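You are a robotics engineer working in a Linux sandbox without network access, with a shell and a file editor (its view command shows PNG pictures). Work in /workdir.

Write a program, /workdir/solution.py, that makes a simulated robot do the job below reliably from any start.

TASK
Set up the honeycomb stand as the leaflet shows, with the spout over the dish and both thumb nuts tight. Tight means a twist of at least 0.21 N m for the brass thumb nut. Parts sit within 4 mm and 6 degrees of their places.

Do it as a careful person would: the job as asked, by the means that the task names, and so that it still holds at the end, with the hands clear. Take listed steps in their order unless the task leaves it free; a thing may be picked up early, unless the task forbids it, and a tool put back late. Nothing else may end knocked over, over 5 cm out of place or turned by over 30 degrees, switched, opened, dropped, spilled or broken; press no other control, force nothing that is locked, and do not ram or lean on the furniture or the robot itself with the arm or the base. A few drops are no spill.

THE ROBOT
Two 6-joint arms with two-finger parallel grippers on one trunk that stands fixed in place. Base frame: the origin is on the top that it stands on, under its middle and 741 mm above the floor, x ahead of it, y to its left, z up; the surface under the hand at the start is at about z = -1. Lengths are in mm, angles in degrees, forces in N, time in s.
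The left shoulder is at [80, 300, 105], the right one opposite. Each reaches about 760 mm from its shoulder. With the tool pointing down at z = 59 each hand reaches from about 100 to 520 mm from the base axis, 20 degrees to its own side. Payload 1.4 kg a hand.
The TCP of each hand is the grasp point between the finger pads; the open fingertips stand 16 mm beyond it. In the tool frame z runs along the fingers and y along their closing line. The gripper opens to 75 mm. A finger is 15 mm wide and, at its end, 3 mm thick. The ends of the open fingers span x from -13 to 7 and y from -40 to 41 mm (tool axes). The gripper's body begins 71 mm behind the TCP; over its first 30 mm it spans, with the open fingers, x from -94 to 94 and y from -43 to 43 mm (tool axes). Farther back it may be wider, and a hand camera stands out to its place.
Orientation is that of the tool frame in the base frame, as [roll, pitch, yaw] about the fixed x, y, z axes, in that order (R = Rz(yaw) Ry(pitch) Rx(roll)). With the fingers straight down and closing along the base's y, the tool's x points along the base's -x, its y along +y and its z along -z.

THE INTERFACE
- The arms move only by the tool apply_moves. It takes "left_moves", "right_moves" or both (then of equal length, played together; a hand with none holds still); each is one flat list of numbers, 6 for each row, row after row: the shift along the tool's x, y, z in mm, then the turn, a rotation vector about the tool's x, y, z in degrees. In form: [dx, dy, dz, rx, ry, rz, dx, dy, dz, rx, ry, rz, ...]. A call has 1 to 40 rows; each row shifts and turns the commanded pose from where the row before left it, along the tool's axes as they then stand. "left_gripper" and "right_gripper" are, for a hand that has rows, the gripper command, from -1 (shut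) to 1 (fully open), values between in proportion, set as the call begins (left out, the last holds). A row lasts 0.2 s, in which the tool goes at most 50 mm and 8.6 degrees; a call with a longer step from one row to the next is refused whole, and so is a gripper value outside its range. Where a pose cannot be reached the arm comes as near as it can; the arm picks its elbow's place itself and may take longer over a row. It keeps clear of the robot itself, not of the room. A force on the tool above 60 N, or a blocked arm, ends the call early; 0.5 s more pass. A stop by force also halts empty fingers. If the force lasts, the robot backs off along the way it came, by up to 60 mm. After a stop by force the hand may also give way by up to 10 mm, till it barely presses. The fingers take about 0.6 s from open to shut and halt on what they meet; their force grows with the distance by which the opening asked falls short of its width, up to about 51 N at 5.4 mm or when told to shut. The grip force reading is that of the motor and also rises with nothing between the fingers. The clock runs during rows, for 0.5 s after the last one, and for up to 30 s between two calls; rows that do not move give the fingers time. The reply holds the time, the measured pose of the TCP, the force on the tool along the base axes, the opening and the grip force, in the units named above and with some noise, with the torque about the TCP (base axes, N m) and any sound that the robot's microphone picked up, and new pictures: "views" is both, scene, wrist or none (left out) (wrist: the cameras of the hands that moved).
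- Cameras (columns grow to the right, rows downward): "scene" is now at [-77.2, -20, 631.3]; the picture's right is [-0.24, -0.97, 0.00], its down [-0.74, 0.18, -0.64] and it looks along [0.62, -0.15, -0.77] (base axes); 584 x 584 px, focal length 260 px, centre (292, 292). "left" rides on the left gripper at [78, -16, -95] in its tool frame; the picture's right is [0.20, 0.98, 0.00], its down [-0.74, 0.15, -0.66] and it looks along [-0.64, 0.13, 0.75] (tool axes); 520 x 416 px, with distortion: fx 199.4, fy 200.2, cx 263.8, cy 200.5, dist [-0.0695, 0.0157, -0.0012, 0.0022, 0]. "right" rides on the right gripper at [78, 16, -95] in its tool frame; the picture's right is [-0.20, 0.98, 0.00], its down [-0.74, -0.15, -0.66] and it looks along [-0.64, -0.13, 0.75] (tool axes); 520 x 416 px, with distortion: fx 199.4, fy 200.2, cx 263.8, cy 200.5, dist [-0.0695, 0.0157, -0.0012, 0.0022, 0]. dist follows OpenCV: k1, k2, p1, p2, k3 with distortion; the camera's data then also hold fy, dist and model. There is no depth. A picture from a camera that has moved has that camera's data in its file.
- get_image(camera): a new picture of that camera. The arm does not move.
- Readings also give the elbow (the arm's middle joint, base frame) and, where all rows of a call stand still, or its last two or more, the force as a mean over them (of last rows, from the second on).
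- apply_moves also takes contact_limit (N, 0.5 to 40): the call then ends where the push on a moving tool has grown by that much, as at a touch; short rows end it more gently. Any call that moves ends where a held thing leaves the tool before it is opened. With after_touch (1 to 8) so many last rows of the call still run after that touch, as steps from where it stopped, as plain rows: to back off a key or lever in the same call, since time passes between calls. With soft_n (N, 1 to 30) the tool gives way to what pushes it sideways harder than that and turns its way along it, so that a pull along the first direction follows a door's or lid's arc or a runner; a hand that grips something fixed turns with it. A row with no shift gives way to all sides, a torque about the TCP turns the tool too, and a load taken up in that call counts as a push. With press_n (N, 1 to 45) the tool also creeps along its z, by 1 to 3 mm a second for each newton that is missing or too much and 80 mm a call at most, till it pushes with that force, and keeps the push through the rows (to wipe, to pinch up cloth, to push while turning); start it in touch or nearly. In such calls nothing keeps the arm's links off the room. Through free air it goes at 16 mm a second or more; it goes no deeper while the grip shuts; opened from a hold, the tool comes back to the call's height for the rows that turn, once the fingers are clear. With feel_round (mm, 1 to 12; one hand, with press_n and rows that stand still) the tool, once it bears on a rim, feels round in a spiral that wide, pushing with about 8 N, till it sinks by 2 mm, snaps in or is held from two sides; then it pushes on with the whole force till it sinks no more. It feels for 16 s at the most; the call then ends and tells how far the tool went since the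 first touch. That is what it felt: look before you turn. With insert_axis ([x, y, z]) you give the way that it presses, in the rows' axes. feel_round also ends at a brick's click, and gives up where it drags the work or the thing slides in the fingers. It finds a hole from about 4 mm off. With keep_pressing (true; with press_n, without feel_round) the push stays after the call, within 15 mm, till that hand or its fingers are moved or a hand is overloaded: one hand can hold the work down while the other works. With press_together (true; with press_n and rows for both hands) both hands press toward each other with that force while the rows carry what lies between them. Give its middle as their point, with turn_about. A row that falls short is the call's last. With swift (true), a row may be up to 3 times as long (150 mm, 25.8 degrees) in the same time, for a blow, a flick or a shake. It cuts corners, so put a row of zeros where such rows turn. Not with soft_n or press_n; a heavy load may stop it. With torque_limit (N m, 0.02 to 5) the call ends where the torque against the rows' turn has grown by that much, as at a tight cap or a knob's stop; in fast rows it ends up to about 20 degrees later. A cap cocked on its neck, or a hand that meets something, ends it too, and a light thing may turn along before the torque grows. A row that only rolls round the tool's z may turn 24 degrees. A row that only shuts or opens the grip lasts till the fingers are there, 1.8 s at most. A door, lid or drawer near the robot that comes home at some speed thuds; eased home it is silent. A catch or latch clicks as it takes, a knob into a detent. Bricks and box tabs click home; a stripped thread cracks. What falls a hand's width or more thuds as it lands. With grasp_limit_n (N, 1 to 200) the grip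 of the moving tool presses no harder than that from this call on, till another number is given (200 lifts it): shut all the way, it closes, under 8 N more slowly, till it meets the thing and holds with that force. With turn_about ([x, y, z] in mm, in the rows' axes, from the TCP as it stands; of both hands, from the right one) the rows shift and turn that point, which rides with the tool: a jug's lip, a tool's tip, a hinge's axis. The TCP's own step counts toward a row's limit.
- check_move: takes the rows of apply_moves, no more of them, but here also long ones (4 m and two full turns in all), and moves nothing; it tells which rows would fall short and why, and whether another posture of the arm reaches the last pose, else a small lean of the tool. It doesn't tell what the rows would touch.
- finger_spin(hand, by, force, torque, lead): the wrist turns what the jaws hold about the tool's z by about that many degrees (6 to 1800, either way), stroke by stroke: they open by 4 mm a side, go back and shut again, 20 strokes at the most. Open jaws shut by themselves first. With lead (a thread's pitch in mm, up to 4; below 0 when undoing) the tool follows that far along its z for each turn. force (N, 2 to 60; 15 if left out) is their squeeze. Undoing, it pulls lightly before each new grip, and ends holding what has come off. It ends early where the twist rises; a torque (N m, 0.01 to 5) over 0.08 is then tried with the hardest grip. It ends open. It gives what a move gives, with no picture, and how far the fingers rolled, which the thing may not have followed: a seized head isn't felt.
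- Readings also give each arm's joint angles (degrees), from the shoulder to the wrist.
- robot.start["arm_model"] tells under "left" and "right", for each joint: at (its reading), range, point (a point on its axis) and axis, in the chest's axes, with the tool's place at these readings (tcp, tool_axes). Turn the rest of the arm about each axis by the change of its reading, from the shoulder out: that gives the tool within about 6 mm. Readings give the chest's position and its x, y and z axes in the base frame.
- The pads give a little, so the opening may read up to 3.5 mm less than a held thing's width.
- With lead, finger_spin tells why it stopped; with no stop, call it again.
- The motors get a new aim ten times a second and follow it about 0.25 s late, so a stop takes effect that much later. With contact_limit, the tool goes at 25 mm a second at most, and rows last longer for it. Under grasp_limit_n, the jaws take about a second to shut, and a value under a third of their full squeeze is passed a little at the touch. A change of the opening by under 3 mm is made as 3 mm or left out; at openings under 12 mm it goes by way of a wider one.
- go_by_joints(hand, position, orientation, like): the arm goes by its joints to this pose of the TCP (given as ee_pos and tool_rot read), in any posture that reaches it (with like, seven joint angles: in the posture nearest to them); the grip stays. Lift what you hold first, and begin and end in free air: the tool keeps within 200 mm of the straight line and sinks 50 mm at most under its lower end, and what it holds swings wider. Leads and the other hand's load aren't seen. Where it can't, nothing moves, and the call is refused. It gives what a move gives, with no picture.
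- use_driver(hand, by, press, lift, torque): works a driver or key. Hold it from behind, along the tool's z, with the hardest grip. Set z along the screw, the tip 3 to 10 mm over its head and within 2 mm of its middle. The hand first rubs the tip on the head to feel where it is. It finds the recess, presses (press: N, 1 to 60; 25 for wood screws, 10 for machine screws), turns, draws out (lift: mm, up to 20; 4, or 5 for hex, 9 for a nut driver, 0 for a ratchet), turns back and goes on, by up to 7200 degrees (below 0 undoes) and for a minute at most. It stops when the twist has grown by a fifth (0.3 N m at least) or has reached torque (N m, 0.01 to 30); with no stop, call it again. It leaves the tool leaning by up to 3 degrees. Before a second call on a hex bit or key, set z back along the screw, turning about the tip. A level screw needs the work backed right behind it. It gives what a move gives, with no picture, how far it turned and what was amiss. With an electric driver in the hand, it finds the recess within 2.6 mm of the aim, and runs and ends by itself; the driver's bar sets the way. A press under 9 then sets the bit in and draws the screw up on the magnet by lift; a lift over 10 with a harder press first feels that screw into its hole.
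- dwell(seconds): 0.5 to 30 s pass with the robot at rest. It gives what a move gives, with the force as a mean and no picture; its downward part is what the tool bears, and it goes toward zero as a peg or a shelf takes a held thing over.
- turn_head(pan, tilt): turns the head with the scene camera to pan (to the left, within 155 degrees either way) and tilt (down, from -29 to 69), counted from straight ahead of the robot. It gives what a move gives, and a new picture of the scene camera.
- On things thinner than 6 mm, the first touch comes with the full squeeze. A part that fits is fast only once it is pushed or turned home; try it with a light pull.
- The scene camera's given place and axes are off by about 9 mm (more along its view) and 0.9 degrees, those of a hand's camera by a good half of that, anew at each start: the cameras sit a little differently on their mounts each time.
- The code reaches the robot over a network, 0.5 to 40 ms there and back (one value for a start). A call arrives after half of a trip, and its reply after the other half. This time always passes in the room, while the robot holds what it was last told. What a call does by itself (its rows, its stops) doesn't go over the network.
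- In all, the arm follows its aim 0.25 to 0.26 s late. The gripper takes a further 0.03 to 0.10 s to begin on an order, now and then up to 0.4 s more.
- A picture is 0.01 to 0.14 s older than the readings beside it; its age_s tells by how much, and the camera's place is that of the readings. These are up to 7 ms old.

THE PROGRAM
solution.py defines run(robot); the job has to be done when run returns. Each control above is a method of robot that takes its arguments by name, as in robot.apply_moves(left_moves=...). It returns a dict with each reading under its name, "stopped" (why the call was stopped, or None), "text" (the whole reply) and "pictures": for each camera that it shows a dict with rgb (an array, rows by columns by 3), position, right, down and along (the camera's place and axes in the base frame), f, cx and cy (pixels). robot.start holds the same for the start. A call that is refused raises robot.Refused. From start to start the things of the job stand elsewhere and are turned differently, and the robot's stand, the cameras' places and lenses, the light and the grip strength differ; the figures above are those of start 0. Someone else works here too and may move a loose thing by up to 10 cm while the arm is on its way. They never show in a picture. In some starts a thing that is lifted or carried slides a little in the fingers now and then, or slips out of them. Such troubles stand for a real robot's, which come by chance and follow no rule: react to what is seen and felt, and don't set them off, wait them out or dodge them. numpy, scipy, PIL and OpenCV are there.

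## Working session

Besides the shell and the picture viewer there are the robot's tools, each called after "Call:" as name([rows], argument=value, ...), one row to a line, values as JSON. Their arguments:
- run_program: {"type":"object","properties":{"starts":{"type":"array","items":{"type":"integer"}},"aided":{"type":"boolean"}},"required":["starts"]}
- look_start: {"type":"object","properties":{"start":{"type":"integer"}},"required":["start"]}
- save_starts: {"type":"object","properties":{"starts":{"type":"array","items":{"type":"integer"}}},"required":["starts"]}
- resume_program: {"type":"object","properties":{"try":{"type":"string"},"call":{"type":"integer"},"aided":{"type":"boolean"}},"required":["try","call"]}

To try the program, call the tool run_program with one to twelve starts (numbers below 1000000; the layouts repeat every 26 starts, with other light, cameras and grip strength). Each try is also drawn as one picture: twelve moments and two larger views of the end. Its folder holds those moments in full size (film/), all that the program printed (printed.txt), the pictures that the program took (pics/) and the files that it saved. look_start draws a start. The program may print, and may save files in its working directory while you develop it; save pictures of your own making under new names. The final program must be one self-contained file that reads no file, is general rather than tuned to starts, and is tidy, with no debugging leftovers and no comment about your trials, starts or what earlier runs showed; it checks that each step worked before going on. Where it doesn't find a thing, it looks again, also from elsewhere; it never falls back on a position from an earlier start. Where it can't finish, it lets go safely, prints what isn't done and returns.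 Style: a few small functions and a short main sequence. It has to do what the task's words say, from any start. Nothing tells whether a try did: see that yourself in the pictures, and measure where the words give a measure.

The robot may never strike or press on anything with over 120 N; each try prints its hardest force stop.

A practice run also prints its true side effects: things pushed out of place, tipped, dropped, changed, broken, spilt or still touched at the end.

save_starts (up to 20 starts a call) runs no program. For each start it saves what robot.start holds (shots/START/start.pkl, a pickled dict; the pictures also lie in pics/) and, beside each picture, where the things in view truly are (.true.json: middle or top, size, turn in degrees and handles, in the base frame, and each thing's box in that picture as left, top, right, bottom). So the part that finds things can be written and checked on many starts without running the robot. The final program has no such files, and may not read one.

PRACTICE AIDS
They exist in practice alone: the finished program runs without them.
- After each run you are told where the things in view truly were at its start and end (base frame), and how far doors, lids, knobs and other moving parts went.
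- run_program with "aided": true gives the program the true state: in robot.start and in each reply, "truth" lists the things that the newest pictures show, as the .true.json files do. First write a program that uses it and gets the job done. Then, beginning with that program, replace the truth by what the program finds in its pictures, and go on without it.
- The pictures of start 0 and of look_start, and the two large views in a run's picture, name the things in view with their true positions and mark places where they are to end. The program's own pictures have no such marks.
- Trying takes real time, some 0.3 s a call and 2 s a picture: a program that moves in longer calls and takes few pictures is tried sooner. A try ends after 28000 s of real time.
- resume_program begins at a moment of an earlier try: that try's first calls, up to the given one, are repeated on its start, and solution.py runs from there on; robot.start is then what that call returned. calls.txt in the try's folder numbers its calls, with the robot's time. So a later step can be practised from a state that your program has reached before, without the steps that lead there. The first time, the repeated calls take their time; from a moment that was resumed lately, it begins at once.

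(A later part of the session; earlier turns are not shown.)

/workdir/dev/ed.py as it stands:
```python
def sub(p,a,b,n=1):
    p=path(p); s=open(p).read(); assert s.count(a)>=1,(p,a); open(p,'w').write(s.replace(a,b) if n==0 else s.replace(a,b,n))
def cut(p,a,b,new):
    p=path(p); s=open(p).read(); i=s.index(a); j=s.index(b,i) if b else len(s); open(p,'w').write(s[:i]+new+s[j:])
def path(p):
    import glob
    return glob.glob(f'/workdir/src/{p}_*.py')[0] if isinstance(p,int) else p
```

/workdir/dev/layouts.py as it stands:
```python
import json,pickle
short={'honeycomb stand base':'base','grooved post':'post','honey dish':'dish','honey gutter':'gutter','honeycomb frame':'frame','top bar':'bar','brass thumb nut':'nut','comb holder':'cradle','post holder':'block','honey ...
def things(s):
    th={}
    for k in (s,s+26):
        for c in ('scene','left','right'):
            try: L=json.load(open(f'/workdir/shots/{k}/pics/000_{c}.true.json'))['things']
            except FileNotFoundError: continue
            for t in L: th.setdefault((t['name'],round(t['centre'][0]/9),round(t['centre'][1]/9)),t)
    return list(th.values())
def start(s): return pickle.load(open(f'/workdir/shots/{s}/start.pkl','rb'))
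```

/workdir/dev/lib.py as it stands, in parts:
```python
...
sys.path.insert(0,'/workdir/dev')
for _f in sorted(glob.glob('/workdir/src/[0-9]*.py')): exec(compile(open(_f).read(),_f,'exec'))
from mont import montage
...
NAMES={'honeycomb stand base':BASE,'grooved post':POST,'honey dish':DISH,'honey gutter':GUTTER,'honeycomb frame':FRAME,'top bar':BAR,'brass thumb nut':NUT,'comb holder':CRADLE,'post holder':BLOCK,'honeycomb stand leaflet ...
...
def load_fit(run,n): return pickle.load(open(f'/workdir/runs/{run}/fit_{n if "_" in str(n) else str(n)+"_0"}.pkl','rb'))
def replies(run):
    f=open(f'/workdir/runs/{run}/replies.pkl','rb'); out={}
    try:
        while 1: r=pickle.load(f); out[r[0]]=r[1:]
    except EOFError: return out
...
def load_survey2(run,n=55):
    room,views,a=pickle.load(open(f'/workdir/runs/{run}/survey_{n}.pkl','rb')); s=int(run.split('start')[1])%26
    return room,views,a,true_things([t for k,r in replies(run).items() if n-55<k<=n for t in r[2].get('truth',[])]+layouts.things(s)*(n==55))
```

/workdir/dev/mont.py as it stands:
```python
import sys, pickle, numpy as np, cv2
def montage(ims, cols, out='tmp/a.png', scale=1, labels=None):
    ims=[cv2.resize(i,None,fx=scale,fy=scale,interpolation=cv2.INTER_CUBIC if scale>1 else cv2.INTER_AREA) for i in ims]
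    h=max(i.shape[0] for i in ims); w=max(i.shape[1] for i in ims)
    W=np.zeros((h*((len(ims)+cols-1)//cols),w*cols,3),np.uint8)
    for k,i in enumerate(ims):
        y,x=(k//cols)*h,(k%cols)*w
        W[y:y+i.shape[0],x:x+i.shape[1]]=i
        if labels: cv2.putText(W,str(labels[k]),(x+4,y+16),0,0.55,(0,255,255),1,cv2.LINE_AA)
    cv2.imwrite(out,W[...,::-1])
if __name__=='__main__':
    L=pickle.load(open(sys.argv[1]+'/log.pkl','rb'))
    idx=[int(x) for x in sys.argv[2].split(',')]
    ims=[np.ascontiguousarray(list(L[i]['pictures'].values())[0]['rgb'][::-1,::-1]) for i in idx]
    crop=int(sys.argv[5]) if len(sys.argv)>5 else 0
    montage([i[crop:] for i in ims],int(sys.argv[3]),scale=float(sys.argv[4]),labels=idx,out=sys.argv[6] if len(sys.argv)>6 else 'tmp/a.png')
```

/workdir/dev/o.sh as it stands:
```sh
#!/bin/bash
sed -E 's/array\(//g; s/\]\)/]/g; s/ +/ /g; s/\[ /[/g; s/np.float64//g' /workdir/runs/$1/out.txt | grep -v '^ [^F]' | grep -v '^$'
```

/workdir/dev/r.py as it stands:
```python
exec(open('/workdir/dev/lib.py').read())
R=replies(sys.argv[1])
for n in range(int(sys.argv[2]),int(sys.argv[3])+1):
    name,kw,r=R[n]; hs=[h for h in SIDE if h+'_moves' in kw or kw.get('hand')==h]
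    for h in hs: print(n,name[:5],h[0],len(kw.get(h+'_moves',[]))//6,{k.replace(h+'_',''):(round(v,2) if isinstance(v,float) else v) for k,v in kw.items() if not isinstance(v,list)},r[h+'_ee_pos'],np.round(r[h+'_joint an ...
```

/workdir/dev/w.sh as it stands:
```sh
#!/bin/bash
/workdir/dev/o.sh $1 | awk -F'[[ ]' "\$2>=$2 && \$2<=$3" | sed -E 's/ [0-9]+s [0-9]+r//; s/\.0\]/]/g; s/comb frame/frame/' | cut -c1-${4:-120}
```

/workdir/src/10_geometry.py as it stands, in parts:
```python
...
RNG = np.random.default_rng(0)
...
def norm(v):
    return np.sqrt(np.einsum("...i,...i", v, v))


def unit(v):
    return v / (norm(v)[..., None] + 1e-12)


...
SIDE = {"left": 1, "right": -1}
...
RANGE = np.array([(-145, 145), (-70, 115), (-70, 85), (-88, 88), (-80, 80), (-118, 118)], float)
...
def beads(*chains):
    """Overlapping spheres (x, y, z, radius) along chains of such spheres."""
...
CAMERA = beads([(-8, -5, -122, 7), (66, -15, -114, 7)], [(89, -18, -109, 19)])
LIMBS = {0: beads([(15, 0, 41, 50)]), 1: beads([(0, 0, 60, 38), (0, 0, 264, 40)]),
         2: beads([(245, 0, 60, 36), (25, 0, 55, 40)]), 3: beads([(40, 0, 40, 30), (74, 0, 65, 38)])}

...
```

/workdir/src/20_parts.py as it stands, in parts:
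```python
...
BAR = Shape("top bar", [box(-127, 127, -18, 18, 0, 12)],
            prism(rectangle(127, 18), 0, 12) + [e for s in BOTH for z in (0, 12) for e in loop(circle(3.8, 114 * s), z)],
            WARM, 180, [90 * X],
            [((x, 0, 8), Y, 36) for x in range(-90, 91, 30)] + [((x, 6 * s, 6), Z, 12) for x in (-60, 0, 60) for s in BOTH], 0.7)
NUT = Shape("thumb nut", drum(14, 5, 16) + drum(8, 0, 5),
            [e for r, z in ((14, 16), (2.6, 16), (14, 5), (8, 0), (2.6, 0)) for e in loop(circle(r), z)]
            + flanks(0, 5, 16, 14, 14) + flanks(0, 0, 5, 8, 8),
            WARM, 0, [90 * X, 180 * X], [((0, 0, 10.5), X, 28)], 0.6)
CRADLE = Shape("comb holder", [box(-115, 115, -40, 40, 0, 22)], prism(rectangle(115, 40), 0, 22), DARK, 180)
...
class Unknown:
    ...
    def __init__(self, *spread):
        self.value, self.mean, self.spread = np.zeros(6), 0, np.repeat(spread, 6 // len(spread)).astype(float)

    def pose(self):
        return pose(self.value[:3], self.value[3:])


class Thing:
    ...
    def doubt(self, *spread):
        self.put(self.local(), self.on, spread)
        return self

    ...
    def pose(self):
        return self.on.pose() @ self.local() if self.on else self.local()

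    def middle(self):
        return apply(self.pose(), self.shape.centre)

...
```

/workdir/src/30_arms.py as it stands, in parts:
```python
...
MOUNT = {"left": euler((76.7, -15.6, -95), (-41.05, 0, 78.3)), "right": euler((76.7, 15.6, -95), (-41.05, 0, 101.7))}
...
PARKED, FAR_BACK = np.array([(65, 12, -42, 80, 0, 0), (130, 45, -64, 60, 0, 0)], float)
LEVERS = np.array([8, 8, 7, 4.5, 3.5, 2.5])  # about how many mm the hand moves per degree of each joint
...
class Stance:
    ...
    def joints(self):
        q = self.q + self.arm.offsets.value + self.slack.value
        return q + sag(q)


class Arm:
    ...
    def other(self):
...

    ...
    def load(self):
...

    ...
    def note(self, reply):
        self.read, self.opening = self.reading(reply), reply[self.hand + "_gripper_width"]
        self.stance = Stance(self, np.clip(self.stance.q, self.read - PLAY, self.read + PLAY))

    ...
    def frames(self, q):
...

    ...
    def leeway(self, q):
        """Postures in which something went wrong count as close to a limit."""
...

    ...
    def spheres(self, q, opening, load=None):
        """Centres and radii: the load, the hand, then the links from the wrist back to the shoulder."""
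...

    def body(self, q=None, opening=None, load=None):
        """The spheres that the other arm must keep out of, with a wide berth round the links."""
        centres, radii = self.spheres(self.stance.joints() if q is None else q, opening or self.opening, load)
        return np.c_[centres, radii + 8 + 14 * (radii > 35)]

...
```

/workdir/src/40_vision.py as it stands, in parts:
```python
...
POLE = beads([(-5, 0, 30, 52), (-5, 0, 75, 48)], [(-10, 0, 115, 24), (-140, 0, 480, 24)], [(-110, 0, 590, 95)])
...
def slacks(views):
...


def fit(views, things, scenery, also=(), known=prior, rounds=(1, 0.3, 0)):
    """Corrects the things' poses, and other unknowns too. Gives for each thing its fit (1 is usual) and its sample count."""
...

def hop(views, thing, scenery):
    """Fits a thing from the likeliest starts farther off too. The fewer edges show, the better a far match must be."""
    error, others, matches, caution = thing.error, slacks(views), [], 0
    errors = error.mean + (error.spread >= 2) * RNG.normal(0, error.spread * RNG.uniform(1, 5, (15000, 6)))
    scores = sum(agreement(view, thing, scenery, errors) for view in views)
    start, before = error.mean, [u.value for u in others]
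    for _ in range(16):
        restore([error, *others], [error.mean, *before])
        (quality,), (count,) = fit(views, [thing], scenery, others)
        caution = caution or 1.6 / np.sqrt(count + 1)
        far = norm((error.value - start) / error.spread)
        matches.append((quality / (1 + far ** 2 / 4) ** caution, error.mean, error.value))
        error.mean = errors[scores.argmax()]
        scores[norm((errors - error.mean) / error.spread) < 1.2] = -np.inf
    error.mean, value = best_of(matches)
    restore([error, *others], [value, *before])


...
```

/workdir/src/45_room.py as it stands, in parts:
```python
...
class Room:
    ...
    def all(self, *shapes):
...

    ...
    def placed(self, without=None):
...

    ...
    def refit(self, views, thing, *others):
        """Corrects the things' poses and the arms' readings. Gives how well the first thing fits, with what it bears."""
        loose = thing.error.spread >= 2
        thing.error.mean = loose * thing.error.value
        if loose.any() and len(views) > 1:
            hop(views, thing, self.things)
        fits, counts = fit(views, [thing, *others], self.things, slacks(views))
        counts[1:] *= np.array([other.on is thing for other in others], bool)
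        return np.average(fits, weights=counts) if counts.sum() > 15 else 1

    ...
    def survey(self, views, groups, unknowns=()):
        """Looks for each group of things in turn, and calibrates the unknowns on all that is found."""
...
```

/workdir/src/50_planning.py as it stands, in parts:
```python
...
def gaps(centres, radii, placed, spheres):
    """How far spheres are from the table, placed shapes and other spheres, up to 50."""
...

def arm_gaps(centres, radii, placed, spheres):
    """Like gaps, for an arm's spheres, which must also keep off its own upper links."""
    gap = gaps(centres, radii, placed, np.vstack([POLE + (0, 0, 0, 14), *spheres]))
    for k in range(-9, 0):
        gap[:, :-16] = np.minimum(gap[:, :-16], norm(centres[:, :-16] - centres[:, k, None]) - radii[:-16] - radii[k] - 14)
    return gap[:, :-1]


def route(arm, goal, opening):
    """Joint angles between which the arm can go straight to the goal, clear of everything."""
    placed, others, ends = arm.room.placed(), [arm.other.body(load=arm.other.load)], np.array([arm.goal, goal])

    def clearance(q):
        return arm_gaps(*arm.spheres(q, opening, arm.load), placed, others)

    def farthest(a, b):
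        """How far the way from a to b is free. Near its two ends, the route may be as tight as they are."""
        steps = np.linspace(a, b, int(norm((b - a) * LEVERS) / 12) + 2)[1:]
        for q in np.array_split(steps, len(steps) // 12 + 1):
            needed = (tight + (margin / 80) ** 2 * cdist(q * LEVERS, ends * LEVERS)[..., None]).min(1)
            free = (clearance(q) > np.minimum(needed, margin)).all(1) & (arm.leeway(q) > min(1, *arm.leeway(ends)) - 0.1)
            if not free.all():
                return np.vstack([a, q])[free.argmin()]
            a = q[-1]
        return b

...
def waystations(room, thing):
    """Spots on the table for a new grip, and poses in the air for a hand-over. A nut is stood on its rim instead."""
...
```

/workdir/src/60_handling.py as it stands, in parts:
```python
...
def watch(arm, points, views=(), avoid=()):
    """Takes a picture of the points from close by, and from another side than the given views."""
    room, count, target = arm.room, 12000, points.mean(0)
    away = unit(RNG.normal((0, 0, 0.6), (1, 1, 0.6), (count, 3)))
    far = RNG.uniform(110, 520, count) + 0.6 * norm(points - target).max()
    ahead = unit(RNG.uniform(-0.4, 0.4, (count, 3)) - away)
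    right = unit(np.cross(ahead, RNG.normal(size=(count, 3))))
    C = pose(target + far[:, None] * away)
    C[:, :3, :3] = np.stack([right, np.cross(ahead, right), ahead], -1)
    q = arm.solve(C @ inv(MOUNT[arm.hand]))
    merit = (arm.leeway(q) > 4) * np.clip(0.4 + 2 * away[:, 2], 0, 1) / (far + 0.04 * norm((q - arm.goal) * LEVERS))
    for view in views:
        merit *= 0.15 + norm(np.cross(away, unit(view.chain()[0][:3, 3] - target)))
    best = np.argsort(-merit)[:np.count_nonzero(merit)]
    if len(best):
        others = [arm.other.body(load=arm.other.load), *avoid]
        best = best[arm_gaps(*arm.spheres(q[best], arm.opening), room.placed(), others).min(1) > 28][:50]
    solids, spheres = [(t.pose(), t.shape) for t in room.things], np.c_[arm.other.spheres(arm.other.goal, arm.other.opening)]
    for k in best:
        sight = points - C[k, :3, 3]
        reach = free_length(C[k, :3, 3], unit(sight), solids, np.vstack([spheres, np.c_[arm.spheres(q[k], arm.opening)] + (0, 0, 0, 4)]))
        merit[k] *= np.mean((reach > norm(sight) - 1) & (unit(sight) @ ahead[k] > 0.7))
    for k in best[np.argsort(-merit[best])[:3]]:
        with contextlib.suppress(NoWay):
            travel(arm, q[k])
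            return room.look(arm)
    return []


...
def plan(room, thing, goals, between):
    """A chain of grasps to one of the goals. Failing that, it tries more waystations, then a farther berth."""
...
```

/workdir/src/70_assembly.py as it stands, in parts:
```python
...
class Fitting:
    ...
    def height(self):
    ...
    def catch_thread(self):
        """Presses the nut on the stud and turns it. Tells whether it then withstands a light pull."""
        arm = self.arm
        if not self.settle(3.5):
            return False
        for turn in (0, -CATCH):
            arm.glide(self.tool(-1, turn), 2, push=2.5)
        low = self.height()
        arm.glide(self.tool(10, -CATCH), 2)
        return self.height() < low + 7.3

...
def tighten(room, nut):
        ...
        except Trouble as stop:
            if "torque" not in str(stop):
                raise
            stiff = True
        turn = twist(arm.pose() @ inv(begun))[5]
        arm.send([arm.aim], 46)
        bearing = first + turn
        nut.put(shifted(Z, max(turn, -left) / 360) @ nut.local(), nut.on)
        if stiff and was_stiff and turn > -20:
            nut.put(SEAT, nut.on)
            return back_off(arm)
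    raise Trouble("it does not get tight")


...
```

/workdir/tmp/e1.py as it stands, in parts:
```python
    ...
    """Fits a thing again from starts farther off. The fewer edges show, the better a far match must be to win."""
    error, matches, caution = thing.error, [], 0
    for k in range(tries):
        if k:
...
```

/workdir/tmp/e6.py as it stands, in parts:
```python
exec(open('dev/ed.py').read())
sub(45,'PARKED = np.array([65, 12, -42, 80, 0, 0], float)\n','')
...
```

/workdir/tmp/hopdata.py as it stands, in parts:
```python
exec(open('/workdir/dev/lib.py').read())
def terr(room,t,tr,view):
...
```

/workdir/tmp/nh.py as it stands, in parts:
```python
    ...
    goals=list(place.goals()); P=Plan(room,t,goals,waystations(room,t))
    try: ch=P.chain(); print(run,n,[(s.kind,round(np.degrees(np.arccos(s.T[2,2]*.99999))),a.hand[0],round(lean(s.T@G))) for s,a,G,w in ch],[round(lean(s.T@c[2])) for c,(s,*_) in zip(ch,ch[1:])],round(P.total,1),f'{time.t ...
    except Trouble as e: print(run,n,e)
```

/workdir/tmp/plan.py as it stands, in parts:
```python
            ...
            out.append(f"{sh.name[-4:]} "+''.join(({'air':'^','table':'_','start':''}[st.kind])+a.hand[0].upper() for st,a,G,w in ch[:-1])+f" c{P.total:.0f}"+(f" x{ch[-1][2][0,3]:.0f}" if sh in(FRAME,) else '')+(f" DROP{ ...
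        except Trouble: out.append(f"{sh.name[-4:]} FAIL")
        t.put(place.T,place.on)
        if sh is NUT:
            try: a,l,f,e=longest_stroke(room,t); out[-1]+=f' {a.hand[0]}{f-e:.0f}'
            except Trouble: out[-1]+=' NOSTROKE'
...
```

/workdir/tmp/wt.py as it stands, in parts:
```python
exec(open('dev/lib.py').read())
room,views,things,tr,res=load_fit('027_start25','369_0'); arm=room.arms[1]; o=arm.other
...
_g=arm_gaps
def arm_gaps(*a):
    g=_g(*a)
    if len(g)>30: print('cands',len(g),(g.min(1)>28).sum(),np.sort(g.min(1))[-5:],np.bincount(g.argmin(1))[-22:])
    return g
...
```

```bash
cd /workdir && cat > tmp/wt2.py <<'E'
exec(open('dev/lib.py').read())
room,views,things,tr,res=load_fit('027_start59','551_0'); arm=room.arms[0]; R=replies('027_start59')
for n in (552,553,554,555):
    arm.note(R[n][2]); c,r=arm.spheres(arm.stance.joints()[None],40)
    g=gaps(c,r,room.placed(things[0]),POLE)[0]; print(n,g[-16:].round()); 
print(c[0,-16:].round()[5:11].tolist(),[(t.shape.name,t.middle().round()) for t in room.all(BAR,NUT)])
room,views,things,tr,res=load_fit('027_start20','202_0')
for arm in room.arms:
    g=arm_gaps(*arm.spheres(arm.goal[None],arm.opening,arm.load),room.placed(),[arm.other.body(load=arm.other.load)])[0]
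    print(arm.hand,arm.goal,arm.leeway(arm.goal),arm.opening,np.sort(g)[:8],g.argsort()[:8],len(g))
    for k in range(4):
        t0=time.time()
        try: print(len(route(arm,arm.berth,arm.opening)),time.time()-t0)
        except NoWay: print('noway',time.time()-t0)
E
python3 tmp/wt2.py
```

```text
552 [28. 50. 50. 46. 28. 33. 50. 50. 50. 50. 50. 50. 50. 50. 50. 50.]
553 [22. 50. 50. 46. 22. 23. 47. 50. 50. 50. 50. 50. 50. 50. 50. 50.]
554 [22. 50. 50. 47. 22. 21. 43. 50. 50. 50. 50. 50. 50. 50. 50. 50.]
555 [22. 50. 50. 47. 22. 21. 44. 50. 50. 50. 50. 50. 50. 50. 50. 50.]
[[279.0, -49.0, 256.0], [255.0, -14.0, 266.0], [230.0, 21.0, 277.0], [206.0, 57.0, 287.0], [84.0, 237.0, 143.0], [104.0, 207.0, 163.0]] [('thumb nut', array([339., -24., 219.])), ('thumb nut', array([ 450., -177.,    8.])), ('top bar', array([351.,  90., 205.]))]
left [-39.76   1.82  26.5  -47.95   8.41   2.94] 42.99527552511143 45.7 [-1.71 -0.88 -0.64  0.42  0.92  1.79  1.85  2.07] [21 10  9 33 34 20 60 59] 195
noway 4.2649455070495605
4 4.649479150772095
noway 4.476805925369263
5 3.9198849201202393
right [ 26.33  12.63 -35.19  34.39  29.92  -5.38] 25.5819868831926 35.6 [-2.51 -1.09 -0.1   0.05  0.48  0.91  1.17  1.25] [21 18  3 20  2 19  1  0] 97
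noway 3.7390635013580322
noway 3.931118965148926
noway 4.043087005615234
noway 4.048210620880127
```

```bash
cd /workdir && python3 - <<'E'
exec(open('dev/ed.py').read())
sub(70,"return self.height() < low + 7.3","return self.height() < max(low + 4, 7)")
sub(70,"turn > -20:","turn > -45:")
cut(60,"    room, count, target = arm.room, 12000","    for view in views:\n        merit",'''    room, target, q = arm.room, points.mean(0), RNG.uniform(*RANGE.T, (80000, 6))
    C = arm.frames(q)[:, 6] @ MOUNT[arm.hand]
    ahead, away, far = C[:, :3, 2], unit(C[:, :3, 3] - target), norm(C[:, :3, 3] - target)
    merit = (arm.leeway(q) > 4) * (norm(ahead + away) < 0.55) * (far > 110 + 0.6 * norm(points - target).max())
    merit = merit * np.clip(0.4 + 2 * away[:, 2], 0, 1) / (far + 0.04 * norm((q - arm.goal) * LEVERS))
''')
sub(10,'''LIMBS = {0: beads([(15, 0, 41, 50)]), 1: beads([(0, 0, 60, 38), (0, 0, 264, 40)]),
         2: beads([(245, 0, 60, 36), (25, 0, 55, 40)]), 3: beads([(40, 0, 40, 30), (74, 0, 65, 38)])}''',
'''LIMBS = {0: beads([(15, 0, 41, 62)]), 1: beads([(0, 0, 60, 48), (0, 0, 264, 50)]),
         2: beads([(245, 0, 60, 48), (25, 0, 40, 62)]), 3: beads([(40, 0, 40, 34), (74, 0, 65, 44)])}''')
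sub(50,"cdist(q * LEVERS, ends * LEVERS)[..., None]).min(1)","np.maximum(cdist(q * LEVERS, ends * LEVERS) + 4 * margin - 120, 0)[..., None]).min(1)")
sub(20,"[((0, 0, 10.5), X, 28)]","[((0, 0, 10.5), X, 28), ((0, 0, 8), Z, 16)]")
E
python3 - <<'E'
exec(open('/workdir/dev/lib.py').read())
print({k:v.round().tolist() for k,v in LIMBS.items()})
for f in sorted(glob.glob('runs/02[3-7]_*/survey_*.pkl')):
    n=int(f.split('_')[-1][:-4])
    if n>55 and n<630:
        room,views,a=pickle.load(open(f,'rb')); R=replies(f.split('/')[1])
        for t in a[0][0]:
            tr={tuple(np.round(x['centre']))+(x['tilt'],) for k in range(n-45,n+1) if k in R for x in R[k][2].get('truth',[]) if NAMES.get(x['name']) is t.shape}
            print(f[5:-4],t.shape.name,[tuple(map(int,x)) for x in tr][:3])
E
```

```text
{0: [[15.0, 0.0, 41.0, 62.0]], 1: [[0.0, 0.0, 60.0, 48.0], [0.0, 0.0, 111.0, 48.0], [0.0, 0.0, 162.0, 49.0], [0.0, 0.0, 213.0, 50.0], [0.0, 0.0, 264.0, 50.0]], 2: [[245.0, 0.0, 60.0, 48.0], [190.0, 0.0, 55.0, 52.0], [135.0, 0.0, 50.0, 55.0], [80.0, 0.0, 45.0, 58.0], [25.0, 0.0, 40.0, 62.0]], 3: [[40.0, 0.0, 40.0, 34.0], [74.0, 0.0, 65.0, 44.0]]}
023_start0/survey_360 top bar [(562, -308, 5, 0)]
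023_start12/survey_217 dish [(176, -206, 9, 0)]
023_start22/survey_519 thumb nut [(437, 207, 231, 5), (223, -101, 2, 0)]
023_start22/survey_578 thumb nut [(439, 186, 229, 5), (223, -101, 2, 0)]
023_start7/survey_112 dish [(180, -80, 8, 0)]
023_start7/survey_557 thumb nut [(225, -100, -1, 0), (338, -20, 210, 0)]
024_start10/survey_153 post [(273, 520, 99, 0), (464, -26, 6, 90)]
024_start13/survey_544 base [(275, 173, 15, 0)]
024_start16/survey_305 comb frame [(469, 510, 57, 15)]
024_start4/survey_393 base [(310, 244, 12, 0)]
024_start4/survey_537 comb frame [(189, -21, 45, 0)]
024_start6/survey_386 comb frame [(388, -48, 3, 90)]
024_start8/survey_176 post [(397, 82, 104, 0), (193, 445, 95, 0)]
025_start14/survey_420 base [(339, 140, 15, 0)]
025_start24/survey_612 thumb nut [(225, -54, 2, 0), (150, 206, 2, 0)]
025_start5/survey_481 thumb nut [(423, -186, 217, 0), (243, -550, 6, 180)]
025_start6/survey_357 comb frame [(498, 550, 47, 0)]
027_start19/survey_112 dish [(160, -109, 12, 0)]
027_start19/survey_538 thumb nut [(274, 200, 213, 0), (412, 177, 2, 180)]
027_start20/survey_111 dish [(304, -109, 15, 0)]
027_start21/survey_260 gutter [(510, -413, 6, 0)]
027_start21/survey_627 thumb nut [(468, 297, 8, 90), (399, -11, 214, 0)]
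027_start25/survey_487 thumb nut [(475, 188, 2, 0), (222, 174, 29, 180)]
027_start25/survey_534 thumb nut [(475, 188, 2, 0), (222, 174, 29, 180)]
027_start25/survey_581 thumb nut [(475, 188, 2, 0), (222, 174, 29, 180)]
027_start59/survey_383 top bar [(239, -245, -3, 0)]
```

```bash
cd /workdir && python3 - <<'E'
exec(open('dev/ed.py').read())
sub(50,'''    for k in range(-9, 0):
        gap[:, :-16] = np.minimum(gap[:, :-16], norm(centres[:, :-16] - centres[:, k, None]) - radii[:-16] - radii[k] - 14)
''','''    hand = slice(-sum(map(len, LIMBS.values())))
    for k in range(-len(LIMBS[1]) - 2, 0):
        gap[:, hand] = np.minimum(gap[:, hand], norm(centres[:, hand] - centres[:, k, None]) - radii[hand] - radii[k] - 8)
''')
sub(30,'''"""The spheres that the other arm must keep out of, with a wide berth round the links."""''','''"""The spheres that the other arm must keep out of."""''')
sub(30,"radii + 8 + 14 * (radii > 35)]","radii + 8]")
E
(python3 tmp/plan.py $(seq 0 12) > tmp/d1.txt 2>&1 &) ; python3 tmp/plan.py $(seq 13 25) > tmp/d2.txt 2>&1; sleep 20; cat tmp/d1.txt tmp/d2.txt | sed 's/dish //; s/post //g; s/tter //; s/rame //; s/ bar //; s/ nut //g'
```

```text
0 R c0 | R c0 | R c0 | R^L c10 | L_R c10 x-20 | R c3 | R c3 r125 | L c1 l125
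1 R c0 | L^R c7 | L c0 | R c6 | L c15 x-40 DROP20 | R^L c7 | R c2 r125 | R c1 r122
2 R c0 | L c1 | FAIL | R^L c10 | L c2 x20 | L c3 | L c1 l118 | R c1 r125
3 R c0 | L^R^L c11 | R c0 | R c3 | R^L c21 x-40 DROP20 | R c4 | R c1 l125 | R c1 r112
4 L c0 | L^R c9 | L c0 | R^L c12 | L c2 x0 | L c3 | L c1 l122 | R c7 r122
5 R c0 | L c1 | L c2 | R c3 | R c5 x0 | R c3 | R c4 l122
6 L c0 | L^R c9 | L c0 | R_L c13 | L^R c26 x-60 DROP10 | L^R c7 | L c1 l125 | L c2 l122
7 R c0 | R c0 | L^R c9 | R c3 | L_R c10 x-20 | R c3 | L c2 l125 | R c1 r125
8 R c0 | L c0 | L c0 | R c3 | L_R c10 x-20 | R c3 | L c1 r125 | R c2 l120
9 L c0 | R c0 | L c0 | R^L c10 | L_R c34 x20 | R^L c7 | R c1 r125 | L c1 l125
10 R c0 | R^L c10 | L^R c7 | R_R c9 | L_L c17 x-9 | R^L c7 | R c1 r125 | L c1 l122
11 R c0 | L c0 | L^R c6 | R c9 | L_R c13 x-20 | R c3 | L c2 r125 | R c2 l125
12 L^R^L c12 | R c0 | R c6 | L c2 x-20 | R c3 | R c1 r110 | R c1 l125
13 R c0 | R^L c10 | L c0 | R_R c16 | L_R c12 x-8 | R c3 | L c2 l85 | R c1 l125
14 L c0 | L^R^L c13 | L^R^L c11 | R_L c10 | L c2 x20 | L c3 | L c1 r125 | L c2 l118
15 R c0 | L c0 | L^R^L c13 | R c3 | L_R c10 x0 | R c3 | R c2 l110 | R c1 l125
16 L c0 | L c0 | L^R^L c12 | R_L c9 | L^R c27 x-60 DROP20 | L c5 | L c1 l125 | L c1 r122
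17 R c0 | L c0 | L c2 | R c9 | L c6 x0 | R c5 | R c1 r112 | R c1 r125
18 L c0 | L c0 | L c0 | R_L c9 | L c2 x0 | R_L c10 | L c1 l120 | R c1 r125
19 L c0 | L c1 | L c0 | R c8 | L c8 x0 | R c3 | L c1 l105 | L c1 r125
20 R c0 | L c0 | R c1 | R c6 | L_R c13 x-9 | L^R c8 | L c1 l125 | R c1 r125
21 R c0 | R^L^R c11 | L c2 | R c3 | R c8 x29 | R c3 | L c2 r112 | FAIL l125
22 R c0 | L c0 | L^R^L c11 | R c6 | L_R c10 x20 | R c3 | L c6 l125 | L c1 r125
23 R c0 | R c0 | L c1 | R^L^R c17 | L_L^R c24 x20 | R c3 | R c2 l120 | L c1 l125
24 L c0 | L c1 | L c0 | R_L c11 | FAIL | R c4 | L c7 l90 | R c1 l125
25 L c0 | L c6 | L c2 | R_L c9 | L c3 x20 | R^L c7 | R c1 r125 | L c1 l122
```

```bash
cd /workdir && sed -i 's/beads(\[(15, 0, 41, 62)\])/beads([(15, 0, 41, 56)])/' src/10_*.py && python3 tmp/why.py 21:7 2:2 9:4 24:4 | cut -c1-260; python3 dev/r.py 027_start21 560 574 | cut -c1-150; dev/w.sh 027_start21 556 574
```

```text
21:7 thumb nut [ 144. -283.    8.] yaw -162 up 1.0 -> [174. -47. 225.] base yaw 9
  start L rough 5 exact 0 inf | spare 60.5 lean 50 {'other': -30} | spare 27.7 lean 35 {'other': -30}
    R rough 25 exact 0 inf | spare 14.3 lean -35 {'self': -20} | spare 14.6 lean -30 {'self': -23}
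  goal [0.12 0.15]
2:2 post [132. 361. 104.] yaw 80 up 1.0 -> [294. 166. 114.] base yaw -91
  start L rough 38 exact 0 inf | spare -5.9 lean -30 {'self': -7} | spare -3.0 lean -20 {'self': -7}
    R rough 41 exact 0 inf | spare 6.7 lean 110 {'arm plate0': -15, 'table': -3, 'other': -54} | spare 37.9 lean 90 {'other': -54}
  goal [0.07 0.17]
9:4 comb frame [513. 302.  56.] yaw -96 up 1.0 -> [397.  32. 147.] base yaw -97
  start L rough 70 exact 3 12.5
    R rough 8 exact 1 25.2
  goal [2.45 0.92]
24:4 comb frame [741. 260.  56.] yaw -144 up 1.0 -> [490.  58. 147.] base yaw -145
  start L rough 20 exact 0 inf | spare -6.2 lean 70 {'post3': -12} | spare -6.2 lean 70 {'post3': -15}
    R rough 0 exact 0 inf
  goal [ inf 1.08]
560 apply l 1 {'views': 'wrist'} [222.6, 636.8, 330.4] [-65, 11, 0, 48, 80, 88, -2] F [-0.1, 0.2, -0.3] w 39.4 0.1  
560 apply r 1 {'views': 'wrist'} [405.0, -30.2, 253.2] [27, 30, 0, 41, 87, 46, -65] F [-1.2, 0.5, -1.1] w 45.6 0.0  
561 apply r 17 {} [339.0, -220.9, 124.9] [5, 17, 0, 88, 81, 65, -26] F [3.5, 0.4, 0.6] w 45.6 0.0  
562 apply r 17 {'gripper': 0.39} [167.2, -296.4, 50.2] [-14, 4, 0, 130, 74, 83, 10] F [-0.2, 0.2, 0.2] w 51.5 0.1  
563 apply r 1 {'views': 'wrist'} [167.2, -296.4, 50.2] [-14, 4, 0, 130, 74, 83, 10] F [0.0, 0.3, 0.2] w 51.5 0.0  
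564 apply r 3 {} [155.2, -292.3, 30.9] [-13, 4, 0, 136, 69, 83, 11] F [0.8, -0.4, 1.1] w 51.5 0.0  
565 apply r 2 {} [148.5, -287.6, 18.7] [-12, 5, 0, 139, 65, 82, 12] F [1.8, -0.2, 0.7] w 51.5 0.0  
566 apply r 2 {} [145.5, -286.5, 12.8] [-12, 5, 0, 140, 63, 82, 12] F [2.3, -2.0, 5.0] w 51.5 0.0  
567 apply r 1 {'grasp_limit_n': 200, 'gripper': -1.0} [145.0, -285.5, 12.4] [-12, 5, 0, 140, 63, 82, 12] F [0.2, -0.5, 1.5] w 26.9 59.6  
568 apply r 7 {} [143.6, -284.9, 45.1] [-12, 0, 0, 137, 72, 82, 12] F [0.1, -1.0, -1.2] w 26.9 60.2  
569 apply r 1 {} [143.6, -285.0, 45.0] [-12, 0, 0, 137, 72, 82, 12] F [0.1, 0.0, -1.4] w 26.9 59.8  
570 apply r 1 {'views': 'wrist'} [143.6, -285.0, 45.0] [-12, 0, 0, 137, 72, 82, 12] F [0.3, -0.2, -0.8] w 26.9 60.0  
571 apply r 32 {} [408.1, -241.2, 152.8] [19, 6, 0, 94, 60, 99, -42] F [-1.7, -1.5, -2.3] w 26.9 60.4  
572 apply r 32 {} [453.4, -24.1, 450.2] [48, 13, 0, 52, 47, 116, -96] F [-0.9, -1.9, -4.3] w 26.9 60.2  
573 apply r 31 {} [356.8, 97.8, 144.5] [67, 35, 0, 66, 62, 119, -89] F [0.5, -0.2, -0.3] w 0.0 35.8 stopped in row 21 (right hand): the held thing lef
574 go_by r 0 {'hand': 'right'} [357.0, 97.6, 144.4] [67, 35, 0, 66, 62, 119, -89] F [-0.3, -0.4, 0.2] w 0.0 36.0  
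[556] STOP stopped in row 4 (right hand): the torque grew by the amount asked; the commanded pose is now the measured on
[556] TEXT stopped in row 4 (right hand): the torque grew by the amount asked; the commanded pose is now the measured on
[560] insp 2 1.5 [-0.6 -1.7 -1.2 0.3 -0.1 -0.1] [114.0 29.5 219]y35t0
[560] checkpoint thumb nut
[563] conf thumb nut 1 [1.8] [-1.2 0.1 0] 0.7
[570] conf thumb nut 1 [1.5] [-0.7 -0.7 0.4] 1.1
[570] took right 26.9 [-0.6 4.8 19.8]
[573] STOP stopped in row 21 (right hand): the held thing left the tool; the commanded pose is now the measured one
[573] TEXT heard: thud
[573] TEXT stopped in row 21 (right hand): the held thing left the tool; the commanded pose is now the measured one
[574] PRINT thumb nut: stopped in row 21 (right hand): the held thing left the tool; the commanded pose is now the measu
```

```bash
cd /workdir && python3 - <<'E'
exec(open('dev/ed.py').read())
cut(50,"def arm_gaps","def route",'''def arm_gaps(centres, radii, placed, spheres):
    """Like gaps, for an arm's spheres. The hand also keeps off its own upper arm, though at need it may come close."""
    gap = gaps(centres, radii, placed, np.vstack([POLE + (0, 0, 0, 14), *spheres]))
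    hand = slice(-sum(map(len, LIMBS.values())))
    for k in range(-len(LIMBS[1]) - 2, 0):
        apart = norm(centres[:, hand] - centres[:, k, None]) - radii[hand] - radii[k]
        gap[:, hand] = np.minimum(gap[:, hand], np.maximum(apart - 8, 0.3 * apart + 5))
    return gap[:, :-1]


''')
sub('tmp/plan.py',"""        except Trouble: out.append(f"{sh.name[-4:]} FAIL")""","""        except Trouble:
            try: plan(room,t,list(goals),waystations(room,t)); out.append('far')
            except Trouble: out.append(f"{sh.name[-4:]} FAIL")
            room.parking=PARKED""")
E
python3 tmp/plan.py 2 21 9 > tmp/d1.txt & sed 's#/workdir/src/#/workdir/bak/src_04/#' dev/lib.py > tmp/lib4.py; sed 's#dev/lib.py#tmp/lib4.py#' tmp/plan.py > tmp/plan4.py; python3 tmp/plan4.py 1 3 6 9 16 23; wait; cat tmp/d1.txt
```

```text
1 dish R c0 | post L^R c6 | post L c0 | tter R c6 | rame L c15 x-40 DROP20 |  bar R^L c7 |  nut R c2 r125 |  nut R c1 r122
3 dish R c0 | post L^R^L c11 | post R c0 | tter R c3 | rame R^L c21 x-40 DROP20 |  bar R c5 |  nut R c1 l125 |  nut R c1 r112
6 dish L c0 | post L^R c10 | post L c0 | tter R_L c13 | rame L^R c26 x-60 DROP10 |  bar L^R c7 |  nut L c1 l125 |  nut L c2 l122
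9 dish L c0 | post R c0 | post L c0 | tter R_R c9 | rame R_R c30 x20 |  bar R^L c7 |  nut R c1 r125 |  nut L c1 l125
16 dish L c0 | post L c0 | post L^R^L c11 | tter R_L c9 | rame L^R c26 x-60 DROP20 |  bar L c6 |  nut L c1 l125 |  nut L c1 r122
23 dish R c0 | post R c0 | post L c1 | tter R^L^R c18 | rame L_R c16 x-8 |  bar R c4 |  nut L c1 l120 |  nut L c2 l125
2 dish R c0 | post L c1 | far | tter R^L c10 | rame L c2 x20 |  bar L c3 |  nut L c1 l118 |  nut R c1 r125
21 dish R c0 | post R^L^R c11 | post L c2 | tter R c3 | rame R c8 x29 |  bar R c3 |  nut L c1 r112 |  nut R_L c7 l125
9 dish L c0 | post R c0 | post L c0 | tter R^L c10 | rame L_R c45 x20 |  bar R^L c8 |  nut R c1 r125 |  nut L c1 l125
```

```bash
cd /workdir && cat > tmp/sl.py <<'E'
exec(open('dev/lib.py').read())
for run in sorted(os.listdir('runs')):
    if run[:3] not in sys.argv[1:]: continue
    R=replies(run); o=[]
    for n,(name,kw,r) in R.items():
        if 'left the tool' in (r['stopped'] or ''):
            h=[h for h in SIDE if h+'_moves' in kw][0]
            k=max(k for k in R if k<n and R[k][1].get(h+'_gripper')==-1)
            print(run,n,'w',R[k][2][h+'_gripper_width'],'calls',n-k,'t',round(r['time_s']-R[k][2]['time_s']),'at',r[h+'_ee_pos'],[R[j][2][h+'_gripper_width'] for j in range(k,n)][-6:])
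E
python3 tmp/sl.py 021 023 024 025 027
```

```text
021_start5 176 w 23.7 calls 1 t 2 at [461.6, 12.6, 141.2] [23.7]
023_start0 307 w 35.1 calls 3 t 8 at [548.1, -294.9, 259.6] [35.1, 35.1, 35.1]
023_start0 631 w 24.8 calls 2 t 8 at [384.4, 77.2, 237.0] [24.8, 24.8]
023_start7 503 w 27.0 calls 3 t 6 at [245.3, -59.5, 106.1] [27.0, 27.0, 27.0]
024_start10 99 w 45.8 calls 3 t 8 at [431.7, 161.8, 261.3] [45.8, 45.8, 45.8]
024_start16 252 w 23.9 calls 1 t 1 at [464.7, 517.8, 133.3] [23.9]
024_start4 483 w 23.8 calls 3 t 6 at [197.9, -28.5, 146.2] [23.8, 23.8, 23.8]
025_start4 872 w 25.1 calls 1 t 2 at [267.6, 382.8, 45.7] [25.1]
025_start5 428 w 27.1 calls 4 t 7 at [268.2, -387.3, 165.3] [27.1, 27.1, 27.1, 27.1]
027_start19 485 w 25.3 calls 4 t 5 at [441.3, 183.9, 59.5] [25.3, 25.3, 25.3, 25.3]
027_start21 207 w 2.0 calls 4 t 6 at [490.9, -418.9, 78.4] [2.0, 2.0, 2.0, 2.0]
027_start21 573 w 26.9 calls 6 t 24 at [356.8, 97.8, 144.5] [26.9, 26.9, 26.9, 26.9, 26.9, 26.9]
```

```bash
cd /workdir && cat > tmp/rs.py <<'E'
exec(open('dev/lib.py').read())
for a in sys.argv[1:]:
    run,n=a.split('/'); room,views,(groups,)=pickle.load(open(f'runs/{run}/survey_{n}.pkl','rb')); t=groups[0][0]; t0=time.time()
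    room.survey(views,groups)
    def rep(s): print(a,t.shape.name,s,t.middle().round(),'tilt',round(np.degrees(np.arccos(t.pose()[2,2]*.99999))),fit(views,[t.doubt(.1,.1)],room.things,rounds=[0]),f'{time.time()-t0:.0f}s',flush=True)
    rep('flat')
    for k in range(2):
        hop(views,t.doubt(5,600/t.shape.radius),room.things); rep('free')
E
python3 tmp/rs.py 027_start21/627 024_start16/305 027_start25/487 027_start19/538 > tmp/d1.txt 2>&1 & python3 tmp/rs.py 024_start6/386 024_start10/153 023_start0/360 027_start21/260; wait; cat tmp/d1.txt
```

```text
024_start6/386 comb frame flat [390. -51.  12.] tilt 90 (array([1.]), array([2289])) 12s
027_start21/627 thumb nut flat [470. 303.   8.] tilt 0 (array([0.41]), array([237])) 9s
Traceback (most recent call last):
  File "/workdir/tmp/rs.py", line 8, in <module>
    hop(views,t.doubt(5,600/t.shape.radius),room.things); rep('free')
    ~~~^^^^^^^^^^^^^^^^^^^^^^^^^^^^^^^^^^^^^^^^^^^^^^^^^
  File "/workdir/src/40_vision.py", line 191, in hop
    (quality,), (count,) = fit(views, [thing], scenery, others)
                           ~~~^^^^^^^^^^^^^^^^^^^^^^^^^^^^^^^^^
  File "/workdir/src/40_vision.py", line 158, in fit
    J, offsets, strengths, owner = edge_terms(views, things, scenery, free, loose)
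                                   ~~~~~~~~~~^^^^^^^^^^^^^^^^^^^^^^^^^^^^^^^^^^^^^
  File "/workdir/src/40_vision.py", line 108, in edge_terms
    (C, camera_moves), blockers = view.chain(), view.blockers({*scenery, *things})
                                                ~~~~~~~~~~~~~^^^^^^^^^^^^^^^^^^^^^
  File "/workdir/src/40_vision.py", line 49, in blockers
    return [(t.chain(self)[0], t.shape) for t in things], np.vstack(spheres + [POLE])
             ~~~~~~~^^^^^^
  File "/workdir/src/20_parts.py", line 157, in chain
    return under @ self.local(), {**moves, self.error: screws(under @ self.pivot @ self.error.pose())}
                   ~~~~~~~~~~^^
  File "/workdir/src/20_parts.py", line 146, in local
    return self.pivot @ self.error.pose() @ self.offset
                        ~~~~~~~~~~~~~~~^^
  File "/workdir/src/20_parts.py", line 126, in pose
    return pose(self.value[:3], self.value[3:])
                ~~~~~~~~~~^^^^
TypeError: 'int' object is not subscriptableTraceback (most recent call last):
  File "/workdir/tmp/rs.py", line 8, in <module>
    hop(views,t.doubt(5,600/t.shape.radius),room.things); rep('free')
    ~~~^^^^^^^^^^^^^^^^^^^^^^^^^^^^^^^^^^^^^^^^^^^^^^^^^
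  File "/workdir/src/40_vision.py", line 191, in hop
    (quality,), (count,) = fit(views, [thing], scenery, others)
                           ~~~^^^^^^^^^^^^^^^^^^^^^^^^^^^^^^^^^
  File "/workdir/src/40_vision.py", line 158, in fit
    J, offsets, strengths, owner = edge_terms(views, things, scenery, free, loose)
                                   ~~~~~~~~~~^^^^^^^^^^^^^^^^^^^^^^^^^^^^^^^^^^^^^
  File "/workdir/src/40_vision.py", line 108, in edge_terms
    (C, camera_moves), blockers = view.chain(), view.blockers({*scenery, *things})
                                                ~~~~~~~~~~~~~^^^^^^^^^^^^^^^^^^^^^
  File "/workdir/src/40_vision.py", line 49, in blockers
    return [(t.chain(self)[0], t.shape) for t in things], np.vstack(spheres + [POLE])
             ~~~~~~~^^^^^^
  File "/workdir/src/20_parts.py", line 157, in chain
    return under @ self.local(), {**moves, self.error: screws(under @ self.pivot @ self.error.pose())}
                   ~~~~~~~~~~^^
  File "/workdir/src/20_parts.py", line 146, in local
    return self.pivot @ self.error.pose() @ self.offset
                        ~~~~~~~~~~~~~~~^^
  File "/workdir/src/20_parts.py", line 126, in pose
    return pose(self.value[:3], self.value[3:])
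                ~~~~~~~~~~^^^^
TypeError: 'int' object is not subscriptable
```

```bash
cd /workdir && python3 - <<'E'
exec(open('dev/ed.py').read())
sub(40,"def hop(views, thing, scenery):","def hop(views, thing, scenery, others=()):")
sub(40,"    error, others, matches, caution = thing.error, slacks(views), [], 0\n","    error, matches, caution = thing.error, [], 0\n")
sub(45,"hop(views, thing, self.things)","hop(views, thing, self.things, slacks(views))")
sub(20,"np.zeros(6), 0, np.repeat","np.zeros(6), np.zeros(6), np.repeat")
E
python3 tmp/rs.py 027_start21/627 024_start16/305 027_start25/487 027_start19/538 > tmp/d1.txt 2>&1 & python3 tmp/rs.py 024_start6/386 024_start10/153 023_start0/360 027_start21/260; wait; cat tmp/d1.txt
```

```text
024_start6/386 comb frame flat [390. -51.  12.] tilt 90 (array([1.]), array([2289])) 11s
024_start6/386 comb frame free [390. -51.  13.] tilt 90 (array([0.99]), array([2282])) 17s
024_start6/386 comb frame free [390. -51.  13.] tilt 90 (array([0.99]), array([2284])) 23s
024_start10/153 post flat [464. -24.  11.] tilt 90 (array([0.81]), array([1481])) 15s
024_start10/153 post free [464. -23.  11.] tilt 89 (array([0.82]), array([1480])) 21s
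024_start10/153 post free [464. -24.  11.] tilt 89 (array([0.81]), array([1481])) 26s
023_start0/360 top bar flat [ 563. -315.    6.] tilt 0 (array([0.85]), array([898])) 8s
023_start0/360 top bar free [ 563. -315.    6.] tilt 0 (array([0.84]), array([903])) 13s
023_start0/360 top bar free [ 563. -315.    6.] tilt 1 (array([0.84]), array([907])) 18s
027_start21/260 gutter flat [ 514. -412.   11.] tilt 0 (array([1.2]), array([1249])) 9s
027_start21/260 gutter free [ 514. -412.   11.] tilt 1 (array([1.21]), array([1263])) 14s
027_start21/260 gutter free [ 514. -412.   11.] tilt 1 (array([1.21]), array([1233])) 19s
027_start21/627 thumb nut flat [470. 303.   8.] tilt 0 (array([0.41]), array([237])) 9s
027_start21/627 thumb nut free [470. 305.  11.] tilt 19 (array([0.4]), array([234])) 13s
027_start21/627 thumb nut free [467. 304.  13.] tilt 14 (array([0.55]), array([240])) 18s
024_start16/305 comb frame flat [489. 521.  50.] tilt 0 (array([0.45]), array([967])) 9s
024_start16/305 comb frame free [474. 512.  59.] tilt 15 (array([1.05]), array([1095])) 15s
024_start16/305 comb frame free [474. 512.  59.] tilt 15 (array([1.05]), array([1098])) 20s
027_start25/487 thumb nut flat [397. 845.   8.] tilt 180 (array([0.48]), array([34])) 8s
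027_start25/487 thumb nut free [397. 843.  11.] tilt 164 (array([0.25]), array([39])) 12s
027_start25/487 thumb nut free [390. 841.  13.] tilt 138 (array([0.19]), array([45])) 15s
027_start19/538 thumb nut flat [416. 177.   8.] tilt 180 (array([0.84]), array([207])) 9s
027_start19/538 thumb nut free [416. 177.   9.] tilt 178 (array([0.89]), array([206])) 13s
027_start19/538 thumb nut free [416. 177.   9.] tilt 178 (array([0.89]), array([208])) 18s
```

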